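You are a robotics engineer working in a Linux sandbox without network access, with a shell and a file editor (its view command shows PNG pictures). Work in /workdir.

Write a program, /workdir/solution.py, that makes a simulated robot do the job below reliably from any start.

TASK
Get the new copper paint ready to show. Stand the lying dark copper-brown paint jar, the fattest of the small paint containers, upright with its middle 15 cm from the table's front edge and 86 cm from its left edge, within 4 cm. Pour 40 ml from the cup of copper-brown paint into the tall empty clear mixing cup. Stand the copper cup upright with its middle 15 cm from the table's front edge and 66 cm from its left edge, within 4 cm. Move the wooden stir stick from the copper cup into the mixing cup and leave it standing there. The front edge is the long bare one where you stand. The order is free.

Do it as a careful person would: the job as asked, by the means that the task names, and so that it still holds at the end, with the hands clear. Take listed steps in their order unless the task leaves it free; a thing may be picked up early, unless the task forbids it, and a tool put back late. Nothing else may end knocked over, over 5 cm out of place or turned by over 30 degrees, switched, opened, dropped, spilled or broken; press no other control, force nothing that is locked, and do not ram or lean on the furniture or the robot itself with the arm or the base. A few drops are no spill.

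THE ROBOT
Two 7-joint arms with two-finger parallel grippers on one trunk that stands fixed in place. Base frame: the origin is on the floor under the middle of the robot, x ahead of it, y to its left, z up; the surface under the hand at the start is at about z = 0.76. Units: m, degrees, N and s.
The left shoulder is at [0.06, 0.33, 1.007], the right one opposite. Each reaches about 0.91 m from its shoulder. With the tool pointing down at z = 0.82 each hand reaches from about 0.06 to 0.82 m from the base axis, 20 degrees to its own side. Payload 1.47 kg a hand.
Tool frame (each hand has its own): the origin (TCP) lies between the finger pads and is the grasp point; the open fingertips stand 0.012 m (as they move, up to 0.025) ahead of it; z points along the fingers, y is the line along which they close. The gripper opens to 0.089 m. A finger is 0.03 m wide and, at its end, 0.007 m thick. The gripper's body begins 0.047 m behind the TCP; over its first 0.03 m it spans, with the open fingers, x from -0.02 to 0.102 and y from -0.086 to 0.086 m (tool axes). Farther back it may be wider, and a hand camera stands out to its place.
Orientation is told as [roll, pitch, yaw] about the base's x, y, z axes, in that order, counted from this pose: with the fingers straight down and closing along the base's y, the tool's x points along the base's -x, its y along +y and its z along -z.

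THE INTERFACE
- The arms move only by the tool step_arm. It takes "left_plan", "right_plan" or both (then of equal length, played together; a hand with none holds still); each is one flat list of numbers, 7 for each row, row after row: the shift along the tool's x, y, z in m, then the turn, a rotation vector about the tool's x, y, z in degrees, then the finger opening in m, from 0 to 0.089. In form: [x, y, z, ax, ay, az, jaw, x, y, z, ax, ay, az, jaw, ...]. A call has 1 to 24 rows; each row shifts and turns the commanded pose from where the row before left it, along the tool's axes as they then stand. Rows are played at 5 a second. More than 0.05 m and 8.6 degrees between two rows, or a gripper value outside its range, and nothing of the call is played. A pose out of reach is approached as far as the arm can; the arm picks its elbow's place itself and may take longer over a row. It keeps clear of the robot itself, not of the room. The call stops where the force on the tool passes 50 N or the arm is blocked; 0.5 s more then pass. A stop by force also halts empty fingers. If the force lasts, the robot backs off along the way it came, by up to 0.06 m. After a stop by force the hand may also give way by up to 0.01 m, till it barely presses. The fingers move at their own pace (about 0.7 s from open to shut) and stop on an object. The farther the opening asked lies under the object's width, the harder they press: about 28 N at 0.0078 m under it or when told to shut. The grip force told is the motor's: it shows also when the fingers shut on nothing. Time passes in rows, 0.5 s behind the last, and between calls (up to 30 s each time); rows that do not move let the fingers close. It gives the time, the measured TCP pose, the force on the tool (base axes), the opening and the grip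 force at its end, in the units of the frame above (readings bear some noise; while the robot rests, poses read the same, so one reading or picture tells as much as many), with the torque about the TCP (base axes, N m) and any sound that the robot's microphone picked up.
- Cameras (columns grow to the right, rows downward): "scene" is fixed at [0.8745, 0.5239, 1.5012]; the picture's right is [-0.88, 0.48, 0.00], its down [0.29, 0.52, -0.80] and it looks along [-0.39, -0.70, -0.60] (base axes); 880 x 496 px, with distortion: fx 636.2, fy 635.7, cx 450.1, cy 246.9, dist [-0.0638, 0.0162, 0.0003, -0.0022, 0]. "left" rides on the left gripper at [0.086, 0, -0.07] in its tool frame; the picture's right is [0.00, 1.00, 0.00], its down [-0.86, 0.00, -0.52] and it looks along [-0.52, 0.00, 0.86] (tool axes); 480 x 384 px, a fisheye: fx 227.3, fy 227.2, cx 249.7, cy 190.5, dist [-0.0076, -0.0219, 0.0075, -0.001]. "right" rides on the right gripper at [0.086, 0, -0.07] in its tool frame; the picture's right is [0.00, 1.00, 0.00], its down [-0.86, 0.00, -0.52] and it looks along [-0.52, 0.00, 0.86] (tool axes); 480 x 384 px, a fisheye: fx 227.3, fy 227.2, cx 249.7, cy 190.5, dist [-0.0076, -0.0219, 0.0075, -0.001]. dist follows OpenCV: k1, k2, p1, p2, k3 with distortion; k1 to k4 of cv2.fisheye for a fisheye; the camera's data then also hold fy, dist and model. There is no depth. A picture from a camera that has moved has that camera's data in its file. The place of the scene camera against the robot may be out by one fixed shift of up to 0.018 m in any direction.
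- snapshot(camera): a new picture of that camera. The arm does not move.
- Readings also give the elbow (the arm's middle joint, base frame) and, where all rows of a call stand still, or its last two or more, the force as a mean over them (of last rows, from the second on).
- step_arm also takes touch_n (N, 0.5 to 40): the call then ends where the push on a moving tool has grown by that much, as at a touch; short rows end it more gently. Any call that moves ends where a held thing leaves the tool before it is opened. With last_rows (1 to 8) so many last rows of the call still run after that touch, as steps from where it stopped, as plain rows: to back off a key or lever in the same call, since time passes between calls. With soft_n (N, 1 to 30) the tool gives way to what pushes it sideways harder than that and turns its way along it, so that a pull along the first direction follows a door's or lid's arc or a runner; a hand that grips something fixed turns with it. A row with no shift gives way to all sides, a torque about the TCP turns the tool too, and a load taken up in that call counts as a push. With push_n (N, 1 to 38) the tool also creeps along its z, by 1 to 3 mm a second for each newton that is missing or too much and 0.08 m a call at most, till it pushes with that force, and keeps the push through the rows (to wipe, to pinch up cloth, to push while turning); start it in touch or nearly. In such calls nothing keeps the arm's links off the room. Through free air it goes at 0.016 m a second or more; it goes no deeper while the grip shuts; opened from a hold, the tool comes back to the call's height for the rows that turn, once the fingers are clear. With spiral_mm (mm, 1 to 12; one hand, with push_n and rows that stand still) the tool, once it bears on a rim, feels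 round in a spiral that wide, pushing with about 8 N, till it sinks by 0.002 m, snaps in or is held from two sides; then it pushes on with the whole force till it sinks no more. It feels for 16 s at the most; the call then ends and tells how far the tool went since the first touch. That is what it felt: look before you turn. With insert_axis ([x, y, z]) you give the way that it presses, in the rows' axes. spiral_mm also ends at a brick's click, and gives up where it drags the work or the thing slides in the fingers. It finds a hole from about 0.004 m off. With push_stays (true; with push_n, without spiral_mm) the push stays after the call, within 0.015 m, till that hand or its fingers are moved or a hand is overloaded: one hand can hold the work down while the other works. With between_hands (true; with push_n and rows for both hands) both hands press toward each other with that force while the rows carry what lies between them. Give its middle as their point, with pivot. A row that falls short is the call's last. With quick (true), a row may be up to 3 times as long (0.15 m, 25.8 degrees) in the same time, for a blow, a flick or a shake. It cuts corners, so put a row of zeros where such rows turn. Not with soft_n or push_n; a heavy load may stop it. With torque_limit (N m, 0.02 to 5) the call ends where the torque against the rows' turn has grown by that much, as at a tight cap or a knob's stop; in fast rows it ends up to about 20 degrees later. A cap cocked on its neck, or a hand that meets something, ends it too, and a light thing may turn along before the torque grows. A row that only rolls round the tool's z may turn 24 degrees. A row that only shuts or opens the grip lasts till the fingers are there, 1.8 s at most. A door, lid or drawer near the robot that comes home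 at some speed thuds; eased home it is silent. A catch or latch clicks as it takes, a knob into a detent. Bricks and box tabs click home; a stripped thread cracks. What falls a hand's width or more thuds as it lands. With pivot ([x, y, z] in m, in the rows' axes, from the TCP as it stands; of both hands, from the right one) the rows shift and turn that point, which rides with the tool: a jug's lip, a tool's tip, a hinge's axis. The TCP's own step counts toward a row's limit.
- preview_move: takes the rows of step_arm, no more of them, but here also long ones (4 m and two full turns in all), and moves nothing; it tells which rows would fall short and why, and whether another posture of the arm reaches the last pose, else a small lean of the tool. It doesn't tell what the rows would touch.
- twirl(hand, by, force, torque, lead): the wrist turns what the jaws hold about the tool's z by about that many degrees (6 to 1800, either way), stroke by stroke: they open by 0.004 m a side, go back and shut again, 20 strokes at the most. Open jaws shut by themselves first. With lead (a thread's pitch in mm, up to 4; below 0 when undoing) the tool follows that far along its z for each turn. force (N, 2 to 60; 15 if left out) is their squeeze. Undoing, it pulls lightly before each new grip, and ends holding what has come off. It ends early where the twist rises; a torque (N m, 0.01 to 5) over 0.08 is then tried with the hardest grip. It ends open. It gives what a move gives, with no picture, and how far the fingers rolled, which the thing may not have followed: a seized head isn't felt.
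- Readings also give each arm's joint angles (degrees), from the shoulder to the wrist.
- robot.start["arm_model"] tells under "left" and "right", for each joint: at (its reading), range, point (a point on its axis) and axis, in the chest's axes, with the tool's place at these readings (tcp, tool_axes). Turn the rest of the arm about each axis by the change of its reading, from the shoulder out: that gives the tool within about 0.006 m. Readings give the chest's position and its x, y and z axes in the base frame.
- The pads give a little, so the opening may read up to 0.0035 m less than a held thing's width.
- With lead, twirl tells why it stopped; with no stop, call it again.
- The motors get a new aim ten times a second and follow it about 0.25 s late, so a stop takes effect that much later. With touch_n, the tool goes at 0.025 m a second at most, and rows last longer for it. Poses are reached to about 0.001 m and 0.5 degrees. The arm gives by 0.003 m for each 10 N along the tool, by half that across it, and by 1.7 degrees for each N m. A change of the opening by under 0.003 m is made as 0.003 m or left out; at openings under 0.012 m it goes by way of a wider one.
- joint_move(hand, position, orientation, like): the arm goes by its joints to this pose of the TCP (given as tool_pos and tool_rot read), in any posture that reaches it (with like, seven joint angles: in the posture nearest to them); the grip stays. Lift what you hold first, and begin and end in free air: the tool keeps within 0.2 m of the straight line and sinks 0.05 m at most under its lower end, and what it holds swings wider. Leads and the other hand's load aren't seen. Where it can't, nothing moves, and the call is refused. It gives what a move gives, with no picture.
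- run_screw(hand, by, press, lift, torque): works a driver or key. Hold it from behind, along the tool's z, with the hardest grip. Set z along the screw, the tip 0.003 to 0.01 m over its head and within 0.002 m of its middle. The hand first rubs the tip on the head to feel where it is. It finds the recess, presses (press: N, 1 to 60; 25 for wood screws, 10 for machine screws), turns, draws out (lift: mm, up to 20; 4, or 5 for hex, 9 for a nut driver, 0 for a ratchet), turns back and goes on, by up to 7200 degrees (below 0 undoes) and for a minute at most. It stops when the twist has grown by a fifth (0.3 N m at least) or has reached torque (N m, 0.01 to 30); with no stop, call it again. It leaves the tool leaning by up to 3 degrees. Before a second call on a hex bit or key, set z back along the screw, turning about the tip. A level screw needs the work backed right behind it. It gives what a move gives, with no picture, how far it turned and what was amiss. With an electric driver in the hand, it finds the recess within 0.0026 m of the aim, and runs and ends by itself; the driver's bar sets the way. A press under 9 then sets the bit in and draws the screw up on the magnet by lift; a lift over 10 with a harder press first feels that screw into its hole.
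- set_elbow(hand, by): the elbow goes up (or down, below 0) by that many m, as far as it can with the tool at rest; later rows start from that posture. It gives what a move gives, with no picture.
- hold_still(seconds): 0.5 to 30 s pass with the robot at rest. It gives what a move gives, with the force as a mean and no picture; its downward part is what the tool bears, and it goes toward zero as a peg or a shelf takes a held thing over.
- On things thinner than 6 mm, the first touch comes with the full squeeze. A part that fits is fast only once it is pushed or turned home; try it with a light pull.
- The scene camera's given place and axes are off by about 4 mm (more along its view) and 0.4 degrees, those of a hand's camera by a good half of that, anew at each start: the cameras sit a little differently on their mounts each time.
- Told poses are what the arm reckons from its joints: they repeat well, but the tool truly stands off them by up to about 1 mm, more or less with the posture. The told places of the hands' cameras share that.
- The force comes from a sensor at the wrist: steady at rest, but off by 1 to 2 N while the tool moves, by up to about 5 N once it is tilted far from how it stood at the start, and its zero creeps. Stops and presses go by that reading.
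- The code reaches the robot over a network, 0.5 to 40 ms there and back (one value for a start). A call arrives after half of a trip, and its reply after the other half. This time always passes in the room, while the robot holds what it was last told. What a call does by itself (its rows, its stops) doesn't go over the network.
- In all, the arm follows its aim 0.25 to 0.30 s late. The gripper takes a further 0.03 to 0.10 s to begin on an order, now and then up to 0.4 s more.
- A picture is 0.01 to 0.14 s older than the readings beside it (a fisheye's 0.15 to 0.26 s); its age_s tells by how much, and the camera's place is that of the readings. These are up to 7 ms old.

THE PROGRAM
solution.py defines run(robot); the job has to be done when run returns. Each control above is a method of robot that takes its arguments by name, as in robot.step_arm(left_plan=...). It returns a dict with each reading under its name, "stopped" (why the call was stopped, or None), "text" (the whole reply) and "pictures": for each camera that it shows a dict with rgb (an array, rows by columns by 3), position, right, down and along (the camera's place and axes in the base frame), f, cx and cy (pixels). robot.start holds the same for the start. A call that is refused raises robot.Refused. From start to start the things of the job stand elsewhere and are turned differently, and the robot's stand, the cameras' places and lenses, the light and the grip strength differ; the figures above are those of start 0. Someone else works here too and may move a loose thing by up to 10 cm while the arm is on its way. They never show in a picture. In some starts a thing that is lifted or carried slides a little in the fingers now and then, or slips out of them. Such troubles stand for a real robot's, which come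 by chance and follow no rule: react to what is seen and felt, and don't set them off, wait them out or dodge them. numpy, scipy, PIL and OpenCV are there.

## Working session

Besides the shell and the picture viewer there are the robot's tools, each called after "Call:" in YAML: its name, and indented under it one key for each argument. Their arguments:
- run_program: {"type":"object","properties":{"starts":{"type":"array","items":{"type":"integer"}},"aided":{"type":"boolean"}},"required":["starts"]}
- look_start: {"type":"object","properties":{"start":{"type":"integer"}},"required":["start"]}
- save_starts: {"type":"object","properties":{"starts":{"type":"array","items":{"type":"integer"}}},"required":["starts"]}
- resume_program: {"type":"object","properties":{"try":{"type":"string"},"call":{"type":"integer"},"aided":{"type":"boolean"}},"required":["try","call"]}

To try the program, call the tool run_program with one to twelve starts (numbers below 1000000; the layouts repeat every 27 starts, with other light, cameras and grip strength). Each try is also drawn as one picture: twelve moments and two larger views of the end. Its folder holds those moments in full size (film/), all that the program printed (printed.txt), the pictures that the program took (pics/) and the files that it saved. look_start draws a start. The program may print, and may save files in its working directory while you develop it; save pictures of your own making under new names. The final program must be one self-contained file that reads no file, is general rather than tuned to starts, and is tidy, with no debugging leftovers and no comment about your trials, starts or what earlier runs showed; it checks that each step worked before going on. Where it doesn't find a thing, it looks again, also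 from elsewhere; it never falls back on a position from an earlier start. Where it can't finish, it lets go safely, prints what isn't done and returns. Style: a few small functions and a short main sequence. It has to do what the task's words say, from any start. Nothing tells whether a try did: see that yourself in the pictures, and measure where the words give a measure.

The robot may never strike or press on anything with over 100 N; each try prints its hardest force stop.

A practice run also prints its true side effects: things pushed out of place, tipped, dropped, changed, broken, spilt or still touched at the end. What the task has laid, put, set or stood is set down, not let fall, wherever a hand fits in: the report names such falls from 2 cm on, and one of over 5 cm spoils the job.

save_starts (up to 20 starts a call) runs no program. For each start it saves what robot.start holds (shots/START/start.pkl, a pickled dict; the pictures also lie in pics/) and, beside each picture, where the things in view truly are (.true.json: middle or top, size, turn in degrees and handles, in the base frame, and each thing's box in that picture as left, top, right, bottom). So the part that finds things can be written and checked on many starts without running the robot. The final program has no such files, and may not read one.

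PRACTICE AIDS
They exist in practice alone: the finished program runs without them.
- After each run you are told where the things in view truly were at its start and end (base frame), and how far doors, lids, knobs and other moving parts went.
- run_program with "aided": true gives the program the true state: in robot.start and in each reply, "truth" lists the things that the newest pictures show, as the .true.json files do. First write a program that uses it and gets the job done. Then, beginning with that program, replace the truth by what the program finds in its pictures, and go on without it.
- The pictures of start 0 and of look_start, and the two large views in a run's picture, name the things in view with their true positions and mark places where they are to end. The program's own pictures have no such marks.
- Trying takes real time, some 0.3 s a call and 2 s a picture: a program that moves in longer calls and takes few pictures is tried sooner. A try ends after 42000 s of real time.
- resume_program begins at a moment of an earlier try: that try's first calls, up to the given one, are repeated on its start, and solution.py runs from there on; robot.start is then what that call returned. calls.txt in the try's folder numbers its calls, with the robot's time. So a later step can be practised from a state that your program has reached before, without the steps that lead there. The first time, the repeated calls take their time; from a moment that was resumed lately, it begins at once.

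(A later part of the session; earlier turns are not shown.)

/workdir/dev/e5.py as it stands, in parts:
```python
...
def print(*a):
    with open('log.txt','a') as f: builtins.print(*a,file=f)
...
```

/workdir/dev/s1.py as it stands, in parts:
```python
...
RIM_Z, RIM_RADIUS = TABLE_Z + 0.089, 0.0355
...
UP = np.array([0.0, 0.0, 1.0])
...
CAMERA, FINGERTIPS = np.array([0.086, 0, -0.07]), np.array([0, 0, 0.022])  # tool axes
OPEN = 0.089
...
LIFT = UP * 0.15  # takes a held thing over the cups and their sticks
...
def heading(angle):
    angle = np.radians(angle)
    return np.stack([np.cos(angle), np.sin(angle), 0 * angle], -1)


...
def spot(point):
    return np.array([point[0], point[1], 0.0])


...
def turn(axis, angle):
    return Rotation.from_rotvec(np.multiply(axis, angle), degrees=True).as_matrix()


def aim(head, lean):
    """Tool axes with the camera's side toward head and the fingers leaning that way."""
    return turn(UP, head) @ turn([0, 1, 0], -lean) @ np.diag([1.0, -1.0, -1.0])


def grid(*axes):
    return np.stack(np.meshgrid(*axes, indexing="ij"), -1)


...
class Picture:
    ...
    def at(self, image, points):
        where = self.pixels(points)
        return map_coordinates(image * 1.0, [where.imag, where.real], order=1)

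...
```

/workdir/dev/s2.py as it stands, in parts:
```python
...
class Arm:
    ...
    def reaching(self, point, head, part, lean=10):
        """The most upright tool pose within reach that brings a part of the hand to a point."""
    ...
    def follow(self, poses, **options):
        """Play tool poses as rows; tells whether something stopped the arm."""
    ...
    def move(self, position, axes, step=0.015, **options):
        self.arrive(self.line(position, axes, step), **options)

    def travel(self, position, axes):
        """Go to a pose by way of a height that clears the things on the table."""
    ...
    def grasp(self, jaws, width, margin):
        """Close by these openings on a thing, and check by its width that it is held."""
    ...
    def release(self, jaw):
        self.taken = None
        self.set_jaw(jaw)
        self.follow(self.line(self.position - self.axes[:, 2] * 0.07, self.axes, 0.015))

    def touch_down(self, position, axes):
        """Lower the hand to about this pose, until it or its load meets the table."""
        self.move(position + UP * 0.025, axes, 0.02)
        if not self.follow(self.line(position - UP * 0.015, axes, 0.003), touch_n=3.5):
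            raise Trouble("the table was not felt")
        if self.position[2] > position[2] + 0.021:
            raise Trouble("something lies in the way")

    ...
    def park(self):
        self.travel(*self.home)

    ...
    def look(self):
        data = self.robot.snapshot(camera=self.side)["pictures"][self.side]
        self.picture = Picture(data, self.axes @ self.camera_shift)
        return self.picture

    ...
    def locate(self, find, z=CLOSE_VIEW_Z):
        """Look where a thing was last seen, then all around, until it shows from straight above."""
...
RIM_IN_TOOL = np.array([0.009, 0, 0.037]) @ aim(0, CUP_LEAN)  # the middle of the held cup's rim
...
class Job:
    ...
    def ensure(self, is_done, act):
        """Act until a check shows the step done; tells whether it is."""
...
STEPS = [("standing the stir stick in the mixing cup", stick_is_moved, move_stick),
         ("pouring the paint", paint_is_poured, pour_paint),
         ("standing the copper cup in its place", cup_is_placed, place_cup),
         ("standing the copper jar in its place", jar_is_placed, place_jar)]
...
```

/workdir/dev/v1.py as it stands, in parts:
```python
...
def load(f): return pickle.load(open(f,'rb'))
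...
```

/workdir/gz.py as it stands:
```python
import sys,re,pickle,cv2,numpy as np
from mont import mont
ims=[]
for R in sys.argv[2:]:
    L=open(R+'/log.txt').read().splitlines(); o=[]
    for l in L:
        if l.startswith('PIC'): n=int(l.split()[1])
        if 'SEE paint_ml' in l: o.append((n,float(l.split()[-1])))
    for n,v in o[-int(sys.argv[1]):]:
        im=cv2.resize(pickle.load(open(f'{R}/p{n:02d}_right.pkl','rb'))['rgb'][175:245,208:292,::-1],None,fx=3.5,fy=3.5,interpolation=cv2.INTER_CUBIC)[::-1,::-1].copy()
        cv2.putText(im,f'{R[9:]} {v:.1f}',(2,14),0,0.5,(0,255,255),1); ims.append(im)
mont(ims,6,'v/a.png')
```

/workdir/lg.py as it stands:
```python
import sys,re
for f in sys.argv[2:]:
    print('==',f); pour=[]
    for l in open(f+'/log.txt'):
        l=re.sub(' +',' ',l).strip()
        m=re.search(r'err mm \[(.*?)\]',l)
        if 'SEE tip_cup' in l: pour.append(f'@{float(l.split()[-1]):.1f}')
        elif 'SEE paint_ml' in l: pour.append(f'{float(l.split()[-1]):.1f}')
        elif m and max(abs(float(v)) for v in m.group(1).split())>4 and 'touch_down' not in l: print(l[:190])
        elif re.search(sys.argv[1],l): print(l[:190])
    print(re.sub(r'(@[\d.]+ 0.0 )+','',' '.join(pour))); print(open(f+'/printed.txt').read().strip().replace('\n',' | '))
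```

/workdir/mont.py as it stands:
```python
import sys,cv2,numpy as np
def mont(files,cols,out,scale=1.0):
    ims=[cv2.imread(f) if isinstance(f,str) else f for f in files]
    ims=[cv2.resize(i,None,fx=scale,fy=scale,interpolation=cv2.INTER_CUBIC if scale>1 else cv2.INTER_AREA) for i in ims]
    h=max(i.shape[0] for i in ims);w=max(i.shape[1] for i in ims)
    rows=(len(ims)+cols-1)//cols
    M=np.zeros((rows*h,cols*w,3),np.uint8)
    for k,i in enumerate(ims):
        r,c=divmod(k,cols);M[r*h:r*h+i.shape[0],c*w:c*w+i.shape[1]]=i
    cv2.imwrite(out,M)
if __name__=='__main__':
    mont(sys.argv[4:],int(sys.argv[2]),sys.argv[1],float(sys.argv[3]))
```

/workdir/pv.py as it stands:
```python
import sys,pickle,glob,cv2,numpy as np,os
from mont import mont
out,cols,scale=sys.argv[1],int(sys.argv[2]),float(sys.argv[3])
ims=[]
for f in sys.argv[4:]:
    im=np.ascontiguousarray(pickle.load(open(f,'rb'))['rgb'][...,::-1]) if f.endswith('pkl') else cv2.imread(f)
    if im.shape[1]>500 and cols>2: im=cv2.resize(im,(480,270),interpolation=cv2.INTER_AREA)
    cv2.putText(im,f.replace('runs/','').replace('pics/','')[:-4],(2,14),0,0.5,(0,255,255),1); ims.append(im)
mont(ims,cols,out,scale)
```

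```bash
cd /workdir; for d in runs/006_start0 runs/007_start3; do echo == $d; ls $d | tr '\n' ' ' | cut -c1-900; tail -8 $d/printed.txt | cut -c1-200; done; cat dev/e4.py | cut -c1-220 | tail -40; python - <<'E'
import pickle
d=pickle.load(open('/workdir/runs/012_start15/p27_right.pkl','rb'))
for t in d['truth']:
    if 'cup' in t['name'] and ('copper' in t['name'] or 'mix' in t['name']) or 'pour' in t['name']: print(t)
E
```

```text
== runs/006_start0
calls.txt film film.png p00_left_over.pkl p01_left_in.pkl p02_left_rel.pkl p03_right_gauge.pkl p04_scene.pkl p05_left_cuppre.pkl p06_left_cupheld.pkl p07_right_t54a.pkl p08_right_t54b.pkl p09_left_t54.pkl p10_right_t56a.pkl p11_right_t56b.pkl p12_left_t56.pkl p13_right_t58a.pkl p14_right_t58b.pkl p15_left_t58.pkl p16_right_t60a.pkl p17_right_t60b.pkl p18_left_t60.pkl p19_right_t62a.pkl p20_right_t62b.pkl p21_left_t62.pkl p22_right_t64a.pkl p23_right_t64b.pkl p24_left_t64.pkl p25_right_t66a.pkl p26_right_t66b.pkl p27_left_t66.pkl p28_right_t68a.pkl p29_right_t68b.pkl p30_left_t68.pkl p31_right_t70a.pkl p32_right_t70b.pkl p33_left_t70.pkl p34_right_t72a.pkl p35_right_t72b.pkl p36_left_t72.pkl p37_right_t74a.pkl p38_right_t74b.pkl p39_left_t74.pkl p40_right_t76a.pkl p41_right_t76b.pkl p42_left_t76.pkl p43_right_t78a.pkl p44_right_t78b.pkl p45_left_t78.pkl p46_scene.pkl p47_right_end.pkl p48
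76 {'name': 'copper paint cup', 'centre': [0.52, -0.011, 0.897], 'size': [0.073, 0.073, 0.088], 'yaw': -125.0, 'tilt': 75, 'foot_top_z': [0.841, 0.954]} [ 54.4  39.6 -21.1  71.2   4.2  84.9 -34.7]
78 {'name': 'copper paint cup', 'centre': [0.521, -0.011, 0.898], 'size': [0.073, 0.073, 0.088], 'yaw': -128.0, 'tilt': 76, 'foot_top_z': [0.843, 0.954]} [ 53.9  41.5 -21.   67.9   4.   87.5 -34.6]
t=129.9 move left [0.337 0.108 0.924] err mm [ 0.2 -0.1 -0.3] deg 0.1 q [  33.9  -36.3  -10.2  170.9   93.8   33.3 -126.6] F [1.2 0.2 0.6] w 0.0651
t=131.2 move left [0.337 0.108 0.834] err mm [ 1.  -0.1  0.1] deg 0.1 q [  32.8  -11.2  -13.8  168.   114.7   45.1 -157.4] F [ 1.2 -0.1  0.5] w 0.0651
STOP left stopped in row 6 (left hand): the force on the tool changed by as much as was asked; the commanded pose now lies on the row's line, as far along as the tool got
t=133.1 move left [0.337 0.108 0.819] err mm [-0.8 -0.4  3.2] deg 0.1 q [  32.6   -7.8  -13.9  167.7  116.8   47.2 -160.6] F [1.2 0.2 0.4] w 0.0651
grip 0.089 0.0889 0.1 [1.3 0.2 0.6]
t=135.2 move left [0.308 0.189 0.874] err mm [ 15.1 -41.4 -26.1] deg 0.1 q [  26.7  -22.2  -17.9  174.1   99.9   43.8 -150.5] F [1.4 0.3 0.7] w 0.0889
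== runs/007_start3
calls.txt film film.png p00_right_top0.pkl p01_right_scale0.pkl p02_right_p67.pkl p03_right_g67.pkl p04_right_top67.pkl p05_right_scale67.pkl p06_right_p73.pkl p07_right_g73.pkl p08_right_top73.pkl p09_right_scale73.pkl p10_right_p77.pkl p11_right_g77.pkl p12_right_top77.pkl p13_right_scale77.pkl p14_right_p84.pkl p15_right_g84.pkl p16_right_top84.pkl p17_right_scale84.pkl pics printed.txt solution.py 
t=420.2 move right [ 0.564 -0.696  0.948] err mm [-0.7  0.5 -0.4] deg 0.1 q [ -22.7   43.2  -45.5   80.1   74.6   95.4 -122.2] F [ 0.1 -0.7 -0.6] w 0.0627
t=422.6 move right [ 0.47 -0.55  0.97] err mm [-0.7  1.  -1. ] deg 0.2 q [   5.2    2.2  -55.3  124.9   55.4   71.9 -122.2] F [ 0.1 -0.2 -0.6] w 0.0627
t=427.9 move right [ 0.456 -0.076  0.95 ] err mm [ 0.8 -0.7 -0.4] deg 0.1 q [  37.4  -12.8    1.2  144.9  109.5    5.4 -113.4] F [ 0.8  0.  -0.2] w 0.0627
t=429.6 move right [ 0.506 -0.076  0.86 ] err mm [ 0.5 -1.   0.9] deg 0.1 q [  29.7    7.1    0.2  135.3  134.    16.1 -144.9] F [ 0.5 -0.3  0. ] w 0.0627
t=430.8 move right [ 0.506 -0.076  0.831] err mm [ 1.1 -0.2  0.7] deg 0.1 q [  30.2   11.5   -1.4  134.8  139.8   19.6 -151.7] F [-0.3 -0.4 -0.1] w 0.0627
grip 0.089 0.0888 0.0 [ 0.1 -0.5 -0.1]
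t=432.7 move right [ 0.463 -0.119  0.881] err mm [-0.4 -0.4 -0.4] deg 0.1 q [  28.9   -6.1   -1.1  147.6  127.4   16.5 -139.8] F [-0.1 -0.7 -0.6] w 0.0888
t=433.8 move right [ 0.472 -0.17   0.976] err mm [-0.2  0.1 -0.2] deg 0.3 q [ 30.2 -24.6  -9.1 153.7  75.2  15.6 -92.9] F [ 0.1 -0.4 -1. ] w 0.0888
    st=thing(robot.start,'copper stir stick'); sc=np.array(st['centre'])
    L.jm([0.36,0.42,1.15],aim(0),[0,-20,0,90,0,100,0])
    Rr.jm([0.40,-0.30,1.15],aim(0),[0,-20,0,90,0,100,0])
    L.jaw=0.03
    ld=unit((sc-cup)*[1,1,0]); ax=ld*np.sin(np.radians(30))+UP*np.cos(np.radians(30))
    wd=np.cross(ld,UP)
    R=np.column_stack([wd,np.cross(-ax,wd),-ax]); g=sc+ax*0.072
    L.move(g+ax*0.06,R); L.move(g,R,step=0.015); L.grip(0.0)
    L.move(g+ax*0.05+UP*0.11,R,step=0.02)
    L.move([0.35,0.5,1.05],R); L.move([0.35,0.5,0.89],R); L.grip(0.089); L.move([0.4,0.3,1.05],aim(-40,30))
    def weigh(tag):
        Rg=aim(45,50); g=mix+UP*0.024-heading(45)*0.008
        Rr.move(mix+[-0.04,-0.1,0.17],Rg)
        Rr.move(mix+UP*0.09-heading(45)*0.06,aim(45,20)); snap(robot,'right','_top'+tag)
        Rr.move(g-Rg[:,2]*0.08,Rg);Rr.move(g,Rg,step=0.015);Rr.grip(0.072);Rr.grip(0.063)
        Rr.move(g+UP*0.12-[0.05,0,0],step=0.02); s=np.array([0.57,-0.69,0.824])+g-mix
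        Rr.move([0.47,-0.55,0.97],step=0.02);Rr.move(s+UP*0.1,step=0.02);Rr.move(s+UP*0.001,step=0.01);Rr.grip(0.089)
        Rr.move(s-Rg[:,2]*0.08); Rr.move([0.46,-0.72,0.92],aim(20,30)); robot.hold_still(seconds=2); snap(robot,'right','_scale'+tag)
        Rr.move(s-Rg[:,2]*0.08,Rg);Rr.move(s,step=0.015);Rr.grip(0.072);Rr.grip(0.063)
        Rr.move(s+UP*0.1,step=0.02);Rr.move([0.47,-0.55,0.97],step=0.02);Rr.move(g+UP*0.12-[0.05,0,0],step=0.02);Rr.move(g+UP*0.03,step=0.02);Rr.move(g+UP*0.001,step=0.01);Rr.grip(0.089)
        Rr.move(g-Rg[:,2]*0.08);Rr.move(mix+[-0.04,-0.1,0.17],Rg)
    weigh('0')
    H=-70; Rg=aim(H,60); g=cup+UP*0.018-heading(H)*0.008
    L.move(g-Rg[:,2]*0.10+UP*0.12,Rg); L.move(g-Rg[:,2]*0.10,Rg); L.move(g,Rg,step=0.015); L.grip(0.071);L.grip(0.062)
    L.move(g+UP*0.01,step=0.01);L.move(g+UP*0.02-heading(H)*0.03,step=0.015);L.move(g+UP*0.12-heading(H)*0.05,Rg,step=0.015)
    L.move([0.54,0.1,0.944],step=0.02)
    lip=Rg.T@(cup+UP*0.044+heading(H)*0.0365-g)
    def pose(t):
        R=aim(H,60-t); l=mix+UP*(0.044+0.012+max(0.012,0.09*np.cos(np.radians(min(90,t*1.35)))))+heading(H)*0.003
        return l-R@lip,R
    L.move(*pose(0),step=0.02)
    for t1 in (67,73,77,84):
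        Rr.move(mix+[0,-0.14,0.17],aim(0,0))
        Rr.move(mix+[0,-0.14,0.15],aim(-90,-42)); Rr.move(mix+[0,-0.075,0.02],aim(-90,-42))
        L.move(*pose(0),step=0.02)
        L.follow([pose(t) for t in range(3,58,3)]+[pose(t) for t in range(58,t1+1)]); robot.hold_still(seconds=6); snap(robot,'right',f'_p{t1}')
        L.follow([pose(t) for t in range(t1-3,-1,-3)]); L.move([0.54,0.15,0.944],Rg,step=0.02)
        r=snap(robot,'right',f'_g{t1}'); print(thing(r,'empty mixing cup'))
        Rr.move(mix+[0,-0.14,0.15],aim(-90,-42));Rr.move(mix+[0,-0.14,0.17],aim(0,0))
        weigh(str(t1))
{'name': 'copper paint cup', 'centre': [0.46, -0.035, 0.956], 'size': [0.073, 0.073, 0.088], 'yaw': -105.0, 'tilt': 0, 'foot_top_z': [0.912, 1.0]}
{'name': 'empty mixing cup', 'centre': [0.501, -0.032, 0.806], 'size': [0.073, 0.071, 0.088], 'yaw': 176.0, 'tilt': 0, 'foot_top_z': [0.762, 0.85]}
{'name': 'cup pour', 'top': [0.501, -0.032, 0.766], 'size': [0.033, 0.033], 'yaw': 176.0}
```

```bash
cd /workdir; python - <<'E'
import pickle,cv2,numpy as np
from mont import mont
ims=[]
for t in ['67','73','77','84']:
    im=pickle.load(open(__import__('glob').glob(f'runs/007_start3/*_scale{t}.pkl')[0],'rb'))['rgb'][...,::-1]
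    ims.append(cv2.resize(im[40:300,100:400],(400,347)))
for t in ['67','73','77','84']:
    im=pickle.load(open(__import__('glob').glob(f'runs/007_start3/*_g{t}.pkl')[0],'rb'))['rgb'][...,::-1]
    ims.append(cv2.resize(im[130:260,175:325][::-1,::-1],(400,347),interpolation=cv2.INTER_CUBIC))
mont(ims,4,'v/b.png')
E
python gz.py 1 runs/012_start1? runs/011_start7
```

```text
(no output)
```

View /workdir/v/b.png

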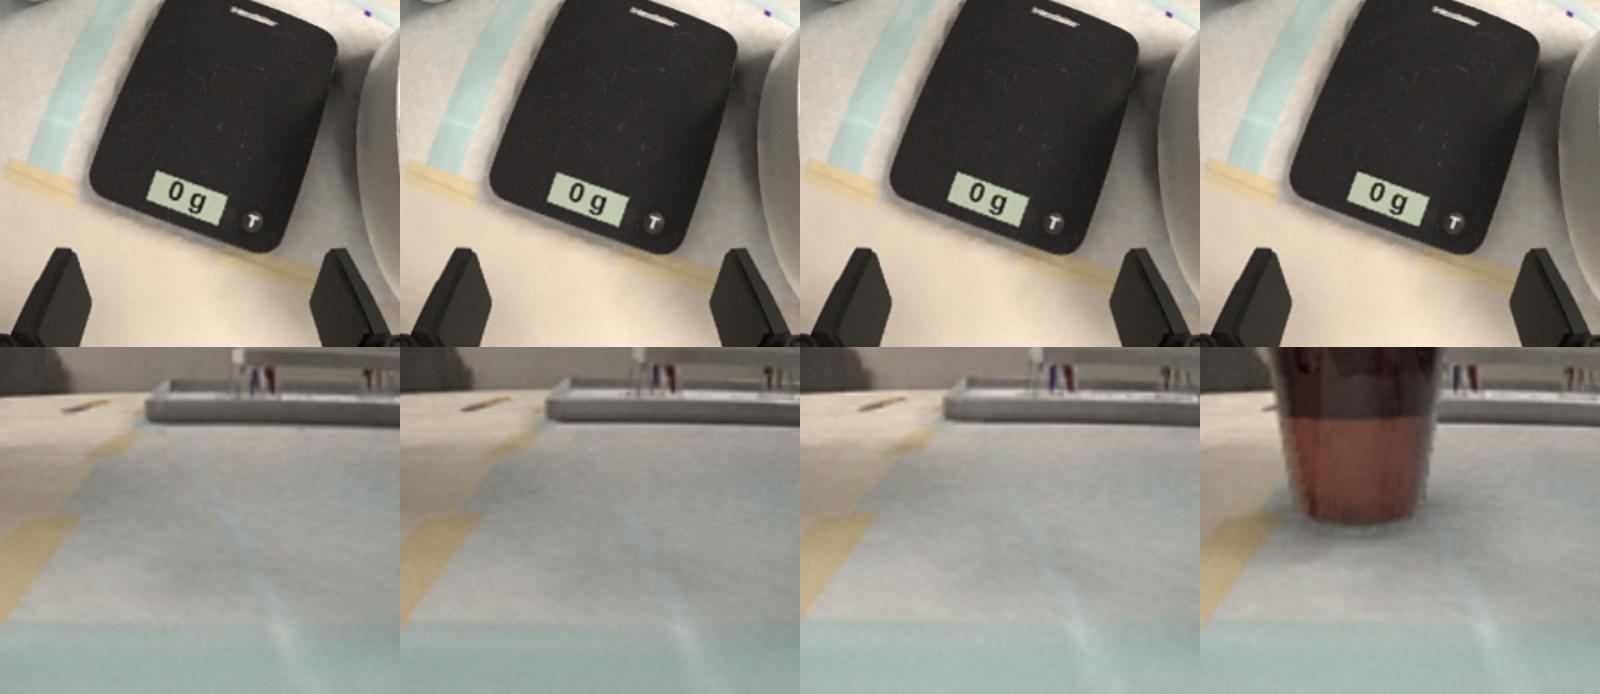

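View /workdir/v/a.png

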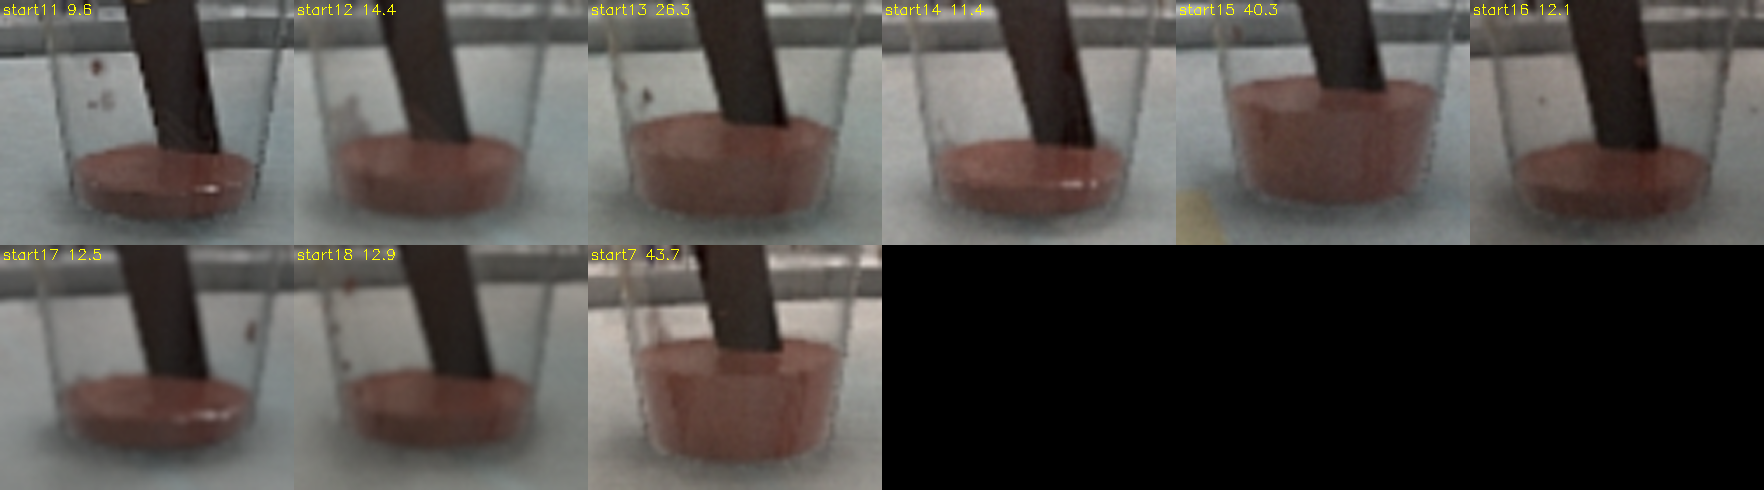

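```bash
cd /workdir; cat > dev/weigh2.py <<'E'

def run(robot):
    import cv2
    job=Job(robot); job.ensure(table_is_measured,measure_table); job.cup_goal=job.cup_goal+[0.05,0.12,0]
    for n,c,a in STEPS[:2]: print(n,job.ensure(c,a))
    print('poured',job.poured)
    job.left.park(); a=job.right; a.park(); a.seen[find_mixing_cup]=job.left.seen[find_mixing_cup]; cup=a.locate(find_mixing_cup)
    sc=job.jar_goal+[0.25,-0.55,0]; R=aim(-10,63)
    P=lambda c,dz: spot(c)+UP*(RIM_Z+dz)-R@RIM_IN_TOOL
    def take(p):
        a.travel(p-R[:,2]*0.08,R); a.move(p,R); a.grasp([0.072,0.056],0.063,0.007); a.move(p+LIFT,R,0.02)
    q=P(sc,0.018); mid=np.array([0.5,sc[1]+0.22,q[2]+0.15])
    def weigh(tag):
        a.move(mid,R,0.025); a.move(q+LIFT,R,0.025); a.touch_down(q,R); a.release(OPEN)
        a.travel(*a.reaching(sc+[-0.12,0,1.04],0,CAMERA,lean=25)); job.robot.hold_still(seconds=2); pic=a.look()
        t=np.arange(-0.05,0.05,0.0004); g=grid(-t[50:200],-t,0.78)[:,:,0]+sc+[-0.1,0,0]
        cv2.imwrite(f'scale_{tag}.png',np.dstack([pic.at(pic.data['rgb'][...,k],g) for k in(2,1,0)]).astype(np.uint8))
    take(P(cup,0)); weigh('a')
    take(q); a.move(mid,R,0.025)
    a.follow([(mid,turn(heading(-10),t)@R) for t in list(range(3,66,3))+list(np.arange(66,89,0.5))]); robot.hold_still(seconds=20)
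    a.follow([(mid,turn(heading(-10),t)@R) for t in range(87,-1,-3)])
    weigh('b'); a.park()
E
cat dev/s1.py dev/s2.py dev/dbg.py dev/weigh2.py > solution.py; python -c "import solution"
```

```text
(no output)
```

Call:
run_program:
  starts: [19,20,21,23,24,26]
  aided: true

```text
start 19: the program ran to its end; ended at 252 s after 141 calls; force stops 0; side effects: spilled 31 ml or g; cup pour was pushed out of place; something was spilt; picture: runs/013_start19/film.png
truly, at the start (base frame, m): copper paint jar middle [0.792, -0.142, 0.787], turned -88.0 degrees; bare table front top [0.317, -0.15, 0.76], turned -90.0 degrees; copper paint cup middle [0.669, 0.105, 0.806], turned -90.0 degrees; empty mixing cup middle [0.548, 0.009, 0.806], turned -59.0 degrees; copper stir stick middle [0.666, 0.124, 0.831], turned -169.0 degrees; cup pour top [0.548, 0.009, 0.766], turned -59.0 degrees; kitchen scale tare button middle [0.489, -0.705, 0.781], slid to -0.0 (shut 0.0, open 0.002); kitchen scale middle [0.575, -0.65, 0.771], turned -90.0 degrees; spinner switch middle [0.458, -0.91, 0.784], turned to -12.0 degrees (shut -12.0, open 12.0); spinner plate middle [0.615, -0.91, 0.819], turned to -0.0 degrees (shut 0.0, open 360.0); paint spinner middle [0.615, -0.91, 0.815], turned -90.0 degrees; white stir stick middle [0.673, -0.397, 0.825], turned -103.0 degrees; measuring jug middle [0.697, -0.415, 0.822], turned 133.0 degrees
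truly, at the end (base frame, m): copper paint jar middle [0.792, -0.142, 0.787], turned -88.0 degrees; bare table front top [0.317, -0.15, 0.76], turned -90.0 degrees; copper paint cup middle [0.381, 0.219, 0.804], turned -130.0 degrees; empty mixing cup middle [0.585, -0.649, 0.824], turned -62.0 degrees; copper stir stick middle [0.566, -0.649, 0.848], turned 89.0 degrees; cup pour top [0.585, -0.649, 0.784], turned -62.0 degrees; small riser cup middle [0.57, 0.4, 0.788], turned -90.0 degrees; white stir stick middle [0.673, -0.397, 0.825], turned -103.0 degrees; blank canvas middle [0.655, 0.485, 0.819], turned -90.0 degrees; measuring jug middle [0.697, -0.415, 0.822], turned 133.0 degrees; gold stir stick middle [0.681, -0.261, 0.831], turned -173.0 degrees; gold paint cup middle [0.683, -0.28, 0.806], turned -90.0 degrees; drip tray middle [0.655, 0.485, 0.773], turned -90.0 degrees; berry stir stick middle [0.673, -0.169, 0.831], turned -171.0 degrees; berry paint cup middle [0.676, -0.189, 0.806], turned -90.0 degrees; small riser cup middle [0.74, 0.4, 0.788], turned -90.0 degrees
truly, parts that move: kitchen scale tare button slides from 0 (shut) to 2 (open) mm: -0 at the start, -0 to -0 on the way, -0 at the end; spinner switch turns from -12 (shut) to 12 (open) degrees: -12 at the start, -12 to -12 on the way, -12 at the end; spinner plate turns from 0 (shut) to 360 (open) degrees: -0 at the start, -0 to -0 on the way, -0 at the end; teal bottle lid turns from 0 (shut) to 150 (open) degrees: 0 at the start, 0 to 0 on the way, 0 at the end; medium pump slides from 0 (shut) to 18 (open) mm: -0 at the start, -0 to -0 on the way, -0 at the end
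standing the stir stick in the mixing cup True
pouring the paint True
poured 38.2107725665921

start 20: the program ran to its end; ended at 247 s after 137 calls; force stops 0; side effects: spilled 30 ml or g; cup pour was pushed out of place; something was spilt; picture: runs/013_start20/film.png
truly, at the start (base frame, m): copper paint jar middle [0.792, -0.242, 0.787], turned -88.0 degrees; bare table front top [0.317, -0.25, 0.76], turned -90.0 degrees; copper paint cup middle [0.669, 0.005, 0.806], turned -90.0 degrees; empty mixing cup middle [0.545, -0.08, 0.806], turned -14.0 degrees; copper stir stick middle [0.666, 0.024, 0.831], turned -169.0 degrees; cup pour top [0.545, -0.08, 0.766], turned -14.0 degrees; berry stir stick middle [0.672, -0.269, 0.831], turned -171.0 degrees; violet stir stick middle [0.683, -0.176, 0.831], turned 161.0 degrees; gold stir stick middle [0.681, -0.361, 0.831], turned -173.0 degrees; berry paint cup middle [0.676, -0.289, 0.806], turned -90.0 degrees; violet paint cup middle [0.676, -0.194, 0.806], turned -90.0 degrees; small riser cup middle [0.57, 0.3, 0.788], turned -90.0 degrees; teal stir stick middle [0.673, -0.076, 0.831], turned 176.0 degrees; gold paint cup middle [0.683, -0.38, 0.806], turned -90.0 degrees; teal paint cup middle [0.671, -0.096, 0.806], turned -90.0 degrees
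truly, at the end (base frame, m): copper paint jar middle [0.792, -0.242, 0.787], turned -88.0 degrees; bare table front top [0.317, -0.25, 0.76], turned -90.0 degrees; copper paint cup middle [0.386, 0.116, 0.804], turned -130.0 degrees; empty mixing cup middle [0.59, -0.751, 0.824], turned -14.0 degrees; copper stir stick middle [0.577, -0.772, 0.853], turned 140.0 degrees; cup pour top [0.59, -0.751, 0.784], turned -14.0 degrees; small riser cup middle [0.57, 0.3, 0.788], turned -90.0 degrees; small riser cup middle [0.57, 0.47, 0.788], turned -90.0 degrees; blank canvas middle [0.655, 0.385, 0.819], turned -90.0 degrees; gold stir stick middle [0.681, -0.361, 0.831], turned -173.0 degrees; berry stir stick middle [0.672, -0.269, 0.831], turned -171.0 degrees; white stir stick middle [0.673, -0.497, 0.825], turned -103.0 degrees; gold paint cup middle [0.683, -0.38, 0.806], turned -90.0 degrees; berry paint cup middle [0.676, -0.289, 0.806], turned -90.0 degrees; measuring jug middle [0.697, -0.515, 0.822], turned 133.0 degrees; drip tray middle [0.655, 0.385, 0.773], turned -90.0 degrees
truly, parts that move: teal bottle lid turns from 0 (shut) to 150 (open) degrees: 0 at the start, 0 to 0 on the way, 0 at the end; kitchen scale tare button slides from 0 (shut) to 2 (open) mm: -0 at the start, -0 to -0 on the way, -0 at the end; spinner plate turns from 0 (shut) to 360 (open) degrees: -0 at the start, -0 to -0 on the way, -0 at the end; spinner switch turns from -12 (shut) to 12 (open) degrees: -12 at the start, -12 to -12 on the way, -12 at the end; medium pump slides from 0 (shut) to 18 (open) mm: -0 at the start, -0 to -0 on the way, -0 at the end
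standing the stir stick in the mixing cup True
pouring the paint True
poured 37.78969691835013

start 21: the program ran to its end; ended at 255 s after 144 calls; force stops 0; side effects: spilled 33 ml or g; cup pour was pushed out of place; something was spilt; picture: runs/013_start21/film.png
truly, at the start (base frame, m): copper paint jar middle [0.792, -0.192, 0.787], turned -88.0 degrees; bare table front top [0.317, -0.2, 0.76], turned -90.0 degrees; copper paint cup middle [0.669, 0.055, 0.806], turned -90.0 degrees; empty mixing cup middle [0.55, -0.043, 0.806], turned 63.0 degrees; copper stir stick middle [0.666, 0.074, 0.831], turned -169.0 degrees; cup pour top [0.55, -0.043, 0.766], turned 63.0 degrees; berry stir stick middle [0.673, -0.219, 0.831], turned -171.0 degrees; violet stir stick middle [0.683, -0.126, 0.831], turned 161.0 degrees; small riser cup middle [0.57, 0.35, 0.788], turned -90.0 degrees; violet paint cup middle [0.676, -0.144, 0.806], turned -90.0 degrees; teal stir stick middle [0.673, -0.026, 0.831], turned 176.0 degrees; berry paint cup middle [0.676, -0.239, 0.806], turned -90.0 degrees; gold stir stick middle [0.681, -0.311, 0.831], turned -173.0 degrees
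truly, at the end (base frame, m): copper paint jar middle [0.792, -0.192, 0.787], turned -88.0 degrees; bare table front top [0.317, -0.2, 0.76], turned -90.0 degrees; copper paint cup middle [0.388, 0.166, 0.804], turned -130.0 degrees; empty mixing cup middle [0.588, -0.703, 0.824], turned 64.0 degrees; copper stir stick middle [0.575, -0.724, 0.853], turned 139.0 degrees; cup pour top [0.588, -0.703, 0.784], turned 64.0 degrees; small riser cup middle [0.57, 0.35, 0.788], turned -90.0 degrees; blank canvas middle [0.655, 0.435, 0.819], turned -90.0 degrees; small riser cup middle [0.57, 0.52, 0.788], turned -90.0 degrees; gold stir stick middle [0.681, -0.311, 0.831], turned -173.0 degrees; white stir stick middle [0.673, -0.447, 0.825], turned -103.0 degrees; measuring jug middle [0.697, -0.465, 0.822], turned 133.0 degrees; gold paint cup middle [0.683, -0.33, 0.806], turned -90.0 degrees; berry stir stick middle [0.673, -0.219, 0.831], turned -171.0 degrees; drip tray middle [0.655, 0.435, 0.773], turned -90.0 degrees; berry paint cup middle [0.676, -0.239, 0.806], turned -90.0 degrees
truly, parts that move: teal bottle lid turns from 0 (shut) to 150 (open) degrees: 0 at the start, 0 to 0 on the way, 0 at the end; kitchen scale tare button slides from 0 (shut) to 2 (open) mm: -0 at the start, -0 to -0 on the way, -0 at the end; spinner plate turns from 0 (shut) to 360 (open) degrees: -0 at the start, -0 to -0 on the way, -0 at the end; spinner switch turns from -12 (shut) to 12 (open) degrees: -12 at the start, -12 to -12 on the way, -12 at the end; medium pump slides from 0 (shut) to 18 (open) mm: -0 at the start, -0 to -0 on the way, -0 at the end
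standing the stir stick in the mixing cup True
pouring the paint True
poured 39.05536566596604

start 23: the program ran to its end; ended at 261 s after 148 calls; force stops 0; side effects: spilled 32 ml or g; cup pour was pushed out of place; something was spilt; picture: runs/013_start23/film.png
truly, at the start (base frame, m): copper paint jar middle [0.792, -0.192, 0.787], turned -88.0 degrees; bare table front top [0.317, -0.2, 0.76], turned -90.0 degrees; copper paint cup middle [0.669, 0.055, 0.806], turned -90.0 degrees; empty mixing cup middle [0.534, -0.043, 0.806], turned -16.0 degrees; copper stir stick middle [0.666, 0.074, 0.831], turned -169.0 degrees; cup pour top [0.534, -0.043, 0.766], turned -16.0 degrees; berry stir stick middle [0.673, -0.219, 0.831], turned -171.0 degrees; gold stir stick middle [0.681, -0.311, 0.831], turned -173.0 degrees; berry paint cup middle [0.676, -0.239, 0.806], turned -90.0 degrees; violet stir stick middle [0.683, -0.126, 0.831], turned 161.0 degrees; violet paint cup middle [0.676, -0.144, 0.806], turned -90.0 degrees; gold paint cup middle [0.683, -0.33, 0.806], turned -90.0 degrees; teal stir stick middle [0.673, -0.026, 0.831], turned 176.0 degrees; white stir stick middle [0.673, -0.447, 0.825], turned -103.0 degrees; teal paint cup middle [0.671, -0.046, 0.806], turned -90.0 degrees
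truly, at the end (base frame, m): copper paint jar middle [0.792, -0.192, 0.787], turned -88.0 degrees; bare table front top [0.317, -0.2, 0.76], turned -90.0 degrees; copper paint cup middle [0.382, 0.167, 0.804], turned -130.0 degrees; empty mixing cup middle [0.585, -0.701, 0.824], turned -11.0 degrees; copper stir stick middle [0.569, -0.711, 0.849], turned 125.0 degrees; cup pour top [0.585, -0.701, 0.784], turned -11.0 degrees; small riser cup middle [0.57, 0.35, 0.788], turned -90.0 degrees; blank canvas middle [0.655, 0.435, 0.819], turned -90.0 degrees; gold stir stick middle [0.681, -0.311, 0.831], turned -173.0 degrees; white stir stick middle [0.673, -0.447, 0.825], turned -103.0 degrees; measuring jug middle [0.697, -0.465, 0.822], turned 133.0 degrees; gold paint cup middle [0.683, -0.33, 0.806], turned -90.0 degrees; berry stir stick middle [0.673, -0.219, 0.831], turned -171.0 degrees; drip tray middle [0.655, 0.435, 0.773], turned -90.0 degrees; berry paint cup middle [0.676, -0.239, 0.806], turned -90.0 degrees; small riser cup middle [0.74, 0.35, 0.788], turned -90.0 degrees
truly, parts that move: teal bottle lid turns from 0 (shut) to 150 (open) degrees: 0 at the start, 0 to 0 on the way, 0 at the end; kitchen scale tare button slides from 0 (shut) to 2 (open) mm: -0 at the start, -0 to -0 on the way, -0 at the end; spinner plate turns from 0 (shut) to 360 (open) degrees: -0 at the start, -0 to -0 on the way, -0 at the end; spinner switch turns from -12 (shut) to 12 (open) degrees: -12 at the start, -12 to -12 on the way, -12 at the end; medium pump slides from 0 (shut) to 18 (open) mm: -0 at the start, -0 to -0 on the way, -0 at the end
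move_stick: the copper cup has moved
standing the stir stick in the mixing cup True
pouring the paint True
poured 38.63266188733136

start 24: the program ran to its end; ended at 250 s after 137 calls; force stops 0; side effects: spilled 35 ml or g; cup pour was pushed out of place; something was spilt; picture: runs/013_start24/film.png
truly, at the start (base frame, m): copper paint jar middle [0.792, -0.242, 0.787], turned -88.0 degrees; bare table front top [0.317, -0.25, 0.76], turned -90.0 degrees; copper paint cup middle [0.669, 0.005, 0.806], turned -90.0 degrees; empty mixing cup middle [0.503, -0.118, 0.806], turned -106.0 degrees; copper stir stick middle [0.666, 0.024, 0.831], turned -169.0 degrees; cup pour top [0.503, -0.118, 0.766], turned -106.0 degrees; berry stir stick middle [0.672, -0.269, 0.831], turned -171.0 degrees; violet stir stick middle [0.683, -0.176, 0.831], turned 161.0 degrees; gold stir stick middle [0.681, -0.361, 0.831], turned -173.0 degrees; berry paint cup middle [0.676, -0.289, 0.806], turned -90.0 degrees; violet paint cup middle [0.676, -0.194, 0.806], turned -90.0 degrees; gold paint cup middle [0.683, -0.38, 0.806], turned -90.0 degrees; teal stir stick middle [0.673, -0.076, 0.831], turned 176.0 degrees; teal paint cup middle [0.671, -0.096, 0.806], turned -90.0 degrees; white stir stick middle [0.673, -0.497, 0.825], turned -103.0 degrees
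truly, at the end (base frame, m): copper paint jar middle [0.792, -0.242, 0.787], turned -88.0 degrees; bare table front top [0.317, -0.25, 0.76], turned -90.0 degrees; copper paint cup middle [0.388, 0.119, 0.804], turned -129.0 degrees; empty mixing cup middle [0.591, -0.751, 0.824], turned -106.0 degrees; copper stir stick middle [0.579, -0.772, 0.853], turned 143.0 degrees; cup pour top [0.591, -0.751, 0.784], turned -106.0 degrees; small riser cup middle [0.57, 0.3, 0.788], turned -90.0 degrees; small riser cup middle [0.57, 0.47, 0.788], turned -90.0 degrees; blank canvas middle [0.655, 0.385, 0.819], turned -90.0 degrees; gold stir stick middle [0.681, -0.361, 0.831], turned -173.0 degrees; berry stir stick middle [0.672, -0.269, 0.831], turned -171.0 degrees; white stir stick middle [0.673, -0.497, 0.825], turned -103.0 degrees; gold paint cup middle [0.683, -0.38, 0.806], turned -90.0 degrees; berry paint cup middle [0.676, -0.289, 0.806], turned -90.0 degrees; measuring jug middle [0.697, -0.515, 0.822], turned 133.0 degrees; drip tray middle [0.655, 0.385, 0.773], turned -90.0 degrees
truly, parts that move: teal bottle lid turns from 0 (shut) to 150 (open) degrees: 0 at the start, 0 to 0 on the way, 0 at the end; kitchen scale tare button slides from 0 (shut) to 2 (open) mm: -0 at the start, -0 to -0 on the way, -0 at the end; spinner plate turns from 0 (shut) to 360 (open) degrees: -0 at the start, -0 to -0 on the way, -0 at the end; spinner switch turns from -12 (shut) to 12 (open) degrees: -12 at the start, -12 to -12 on the way, -12 at the end; medium pump slides from 0 (shut) to 18 (open) mm: -0 at the start, -0 to -0 on the way, -0 at the end
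standing the stir stick in the mixing cup True
pouring the paint True
poured 39.05536566596604

start 26: the program ran to its end; ended at 257 s after 144 calls; force stops 0; side effects: spilled 34 ml or g; cup pour was pushed out of place; something was spilt; picture: runs/013_start26/film.png
truly, at the start (base frame, m): copper paint jar middle [0.792, -0.142, 0.787], turned -88.0 degrees; bare table front top [0.317, -0.15, 0.76], turned -90.0 degrees; copper paint cup middle [0.669, 0.105, 0.806], turned -90.0 degrees; empty mixing cup middle [0.52, 0.007, 0.806], turned -152.0 degrees; copper stir stick middle [0.666, 0.125, 0.831], turned -169.0 degrees; cup pour top [0.52, 0.007, 0.766], turned -152.0 degrees; kitchen scale tare button middle [0.489, -0.705, 0.781], slid to -0.0 (shut 0.0, open 0.002); kitchen scale middle [0.575, -0.65, 0.771], turned -90.0 degrees; spinner switch middle [0.458, -0.91, 0.784], turned to -12.0 degrees (shut -12.0, open 12.0); spinner plate middle [0.615, -0.91, 0.819], turned to -0.0 degrees (shut 0.0, open 360.0); paint spinner middle [0.615, -0.91, 0.815], turned -90.0 degrees; white stir stick middle [0.674, -0.397, 0.825], turned -103.0 degrees; measuring jug middle [0.697, -0.415, 0.822], turned 133.0 degrees
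truly, at the end (base frame, m): copper paint jar middle [0.792, -0.142, 0.787], turned -88.0 degrees; bare table front top [0.317, -0.15, 0.76], turned -90.0 degrees; copper paint cup middle [0.383, 0.214, 0.804], turned -129.0 degrees; empty mixing cup middle [0.588, -0.652, 0.824], turned -153.0 degrees; copper stir stick middle [0.579, -0.673, 0.853], turned 146.0 degrees; cup pour top [0.588, -0.652, 0.784], turned -153.0 degrees; small riser cup middle [0.57, 0.4, 0.788], turned -90.0 degrees; white stir stick middle [0.674, -0.397, 0.825], turned -103.0 degrees; blank canvas middle [0.655, 0.485, 0.819], turned -90.0 degrees; measuring jug middle [0.697, -0.415, 0.822], turned 133.0 degrees; gold stir stick middle [0.681, -0.261, 0.831], turned -173.0 degrees; gold paint cup middle [0.684, -0.28, 0.806], turned -90.0 degrees; drip tray middle [0.655, 0.485, 0.773], turned -90.0 degrees; berry stir stick middle [0.673, -0.169, 0.831], turned -171.0 degrees; berry paint cup middle [0.676, -0.188, 0.806], turned -90.0 degrees; small riser cup middle [0.74, 0.4, 0.788], turned -90.0 degrees
truly, parts that move: kitchen scale tare button slides from 0 (shut) to 2 (open) mm: -0 at the start, -0 to -0 on the way, -0 at the end; spinner switch turns from -12 (shut) to 12 (open) degrees: -12 at the start, -12 to -12 on the way, -12 at the end; spinner plate turns from 0 (shut) to 360 (open) degrees: -0 at the start, -0 to -0 on the way, -0 at the end; teal bottle lid turns from 0 (shut) to 150 (open) degrees: 0 at the start, 0 to 0 on the way, 0 at the end; medium pump slides from 0 (shut) to 18 (open) mm: -0 at the start, -0 to -0 on the way, -0 at the end
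standing the stir stick in the mixing cup True
pouring the paint True
poured 37.36943415720729
```

```bash
cd /workdir; cat dev/s1.py dev/s2.py > solution.py; python pv.py v/a.png 4 1 $(for s in 19 20 21 23 24 26; do echo runs/013_start$s/scale_a.png runs/013_start$s/scale_b.png; done); python lg.py XXXX runs/013_start* | cut -c1-300; grep -E "SEE|CHG|PIC" runs/013_start23/log.txt | head -40 | sed 's/  */ /g' | cut -c1-150
```

```text
== runs/013_start19
0.0 0.0 @63.0 5.6 @66.0 18.5 @66.6 23.2 @68.5 29.1 @68.8 32.8 @69.1 37.4 @0.0 38.2
standing the stir stick in the mixing cup True | pouring the paint True | poured 38.2107725665921
== runs/013_start20
0.0 0.0 @63.0 8.5 @66.0 20.4 @66.5 25.1 @68.0 31.2 @68.3 36.5 @0.0 37.8
standing the stir stick in the mixing cup True | pouring the paint True | poured 37.78969691835013
== runs/013_start21
0.0 0.0 @66.0 13.2 @67.6 20.1 @69.5 26.7 @70.1 32.0 @70.4 35.7 @70.7 37.8 @0.0 39.1
standing the stir stick in the mixing cup True | pouring the paint True | poured 39.05536566596604
== runs/013_start23
0.0 0.0 @63.0 12.5 @65.0 21.2 @66.1 27.5 @66.7 31.6 @67.0 35.7 @67.3 37.4 @0.0 38.6
move_stick: the copper cup has moved | standing the stir stick in the mixing cup True | pouring the paint True | poured 38.63266188733136
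== runs/013_start24
0.0 0.0 @60.0 10.3 @63.0 19.3 @64.5 27.5 @64.8 31.2 @65.3 35.7 @65.6 38.6 @0.0 39.1
standing the stir stick in the mixing cup True | pouring the paint True | poured 39.05536566596604
== runs/013_start26
0.0 0.0 @66.0 9.2 @69.0 20.1 @69.9 25.9 @70.9 30.3 @71.3 32.8 @71.8 37.0 @0.0 37.4
standing the stir stick in the mixing cup True | pouring the paint True | poured 37.36943415720729
PIC 0 left
SEE camera_shift [ 0.0007 -0.0003 -0.0022]
PIC 1 right
SEE camera_shift [-0.0015 0.0006 -0.0014]
PIC 2 left
SEE find_corner [0.1708 0.7058 0.9917]
PIC 3 left
SEE find_mixing_cup [ 0.5309 -0.0422 0. ]
PIC 4 left
SEE find_mixing_cup [ 0.5326 -0.0423 0. ]
SEE find_standing_stick None
PIC 5 left
SEE find_copper_cup [0.6685 0.0556 0. ]
PIC 6 left
SEE find_copper_cup [0.6765 0.0584 0. ]
SEE find_standing_stick [ 0.6757 0.06 102.7929]
PIC 7 left
SEE cup_stands_at 0.0
PIC 8 left
SEE find_mixing_cup [ 0.5322 -0.0489 0. ]
SEE find_standing_stick None
PIC 9 left
SEE find_copper_cup [0.6694 0.0585 0. ]
SEE find_standing_stick [ 0.6656 0.0577 96.7492]
PIC 10 left
SEE cup_stands_at 1.0
PIC 11 left
CHG copper stir stick [0.666, 0.074, 0.831] -> [0.524, -0.067, 0.987] 149.0 26
SEE cup_stands_at 1.0
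PIC 12 left
CHG copper stir stick [0.524, -0.067, 0.987] -> [0.522, -0.057, 0.83] 140.0 32
SEE find_mixing_cup [ 0.5339 -0.0416 0. ]
SEE find_standing_stick [ 0.5311 -0.0438 -129.4901]
PIC 13 left
SEE find_mixing_cup [ 0.5341 -0.0415 0. ]
PIC 14 left
SEE find_copper_cup [0.6701 0.0561 0. ]
SEE find_standing_stick None
PIC 15 right
SEE cup_from_side [ 0.5354 -0.0419 0. ]
```

View /workdir/v/a.png

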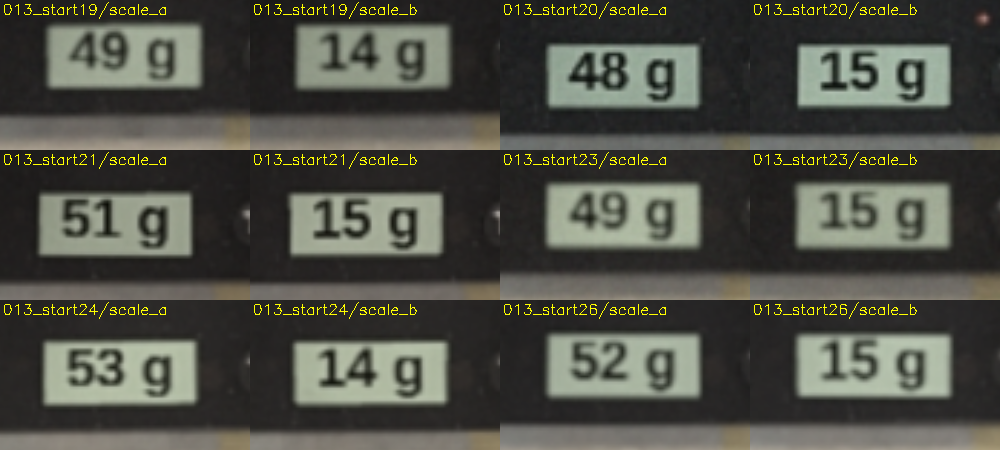

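```bash
cd /workdir; python - <<'E'
import pickle,glob,re,numpy as np
for R in sorted(glob.glob('runs/01[123]_*')):
    n=None; out=[]
    for l in open(R+'/log.txt'):
        if l.startswith('PIC'): n=l.split()[1:]; d=pickle.load(open(f'{R}/p{int(n[0]):02d}_{n[1]}.pkl','rb'))
        m=re.match(r'SEE (find_corner|find_mixing_cup|find_copper_cup) \[(.*)\]',l)
        if m:
            v=np.array(m.group(2).split(),float); T={t['name']:t for t in d['truth']}
            if m.group(1)=='find_corner': out.append(f'corner {v.round(3)}')
            else:
                t=T.get({'find_mixing_cup':'empty mixing cup','find_copper_cup':'copper paint cup'}[m.group(1)])
                out.append(f"{np.linalg.norm(v[:2]-t['centre'][:2])*1e3:.0f}")
    print(R,d.get('age_s'),' '.join(out))
print(d.keys())
E
head -12 runs/013_start23/calls.txt | cut -c1-120
```

```text
runs/011_start7 0.176 corner [0.234 0.755 0.119] 3 1 5 3 3 1 4 2 3 3
runs/012_start11 0.183 corner [0.18  0.708 0.198] 1 3 4 1 2 2 3 4 3 3
runs/012_start12 0.232 corner [0.188 0.708 0.026] 1 2 2 1 3 0 1 2 1 2
runs/012_start13 0.213 corner [ 0.185  0.707 -0.04 ] 3 3 3 3 2 2 2 2 3 1
runs/012_start14 0.21 corner [0.185 0.657 0.119] 2 3 7 3 2 1 1 2 4 3
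runs/012_start15 0.203 corner [ 0.185  0.705 -0.198] 2 2 1 0 4 1 2 1 2 1
runs/012_start16 0.23 corner [0.186 0.757 0.264] 2 1 2 1 1 5 1 0 0 0
runs/012_start17 0.217 corner [ 0.185  0.658 -0.013] 2 1 3 1 1 1 2 3 3 3
runs/012_start18 0.238 corner [ 0.187  0.705 -0.198] 3 4 1 2 4 4 1 1 2 3
runs/013_start19 0.224 corner [ 0.184  0.76  -0.172] 2 2 2 3 3 1 1 0
runs/013_start20 0.203 corner [0.184 0.659 0.317] 2 1 8 3 3 1 5 1
runs/013_start21 0.255 corner [ 0.189  0.707 -0.119] 3 2 1 2 2 2 1 2
runs/013_start23 0.173 corner [0.171 0.706 0.992] 3 2 1 8 6 4 1 2 1 1
runs/013_start24 0.203 corner [0.185 0.66  0.159] 1 1 2 4 1 2 2 2
runs/013_start26 0.188 corner [0.182 0.759 0.146] 0 1 1 3 0 1 3 2
dict_keys(['position', 'right', 'down', 'along', 'f', 'cx', 'cy', 'fy', 'dist', 'model', 'age_s', 'rgb', 'shift', 'truth'])
1 3.8 s joint_move
2 4.5 s step_arm
3 4.5 s snapshot
4 8.4 s joint_move
5 9.1 s step_arm
6 9.1 s snapshot
7 10.6 s step_arm
8 10.6 s snapshot
9 14.0 s step_arm
10 14.0 s snapshot
11 15.7 s step_arm
12 15.7 s snapshot
```

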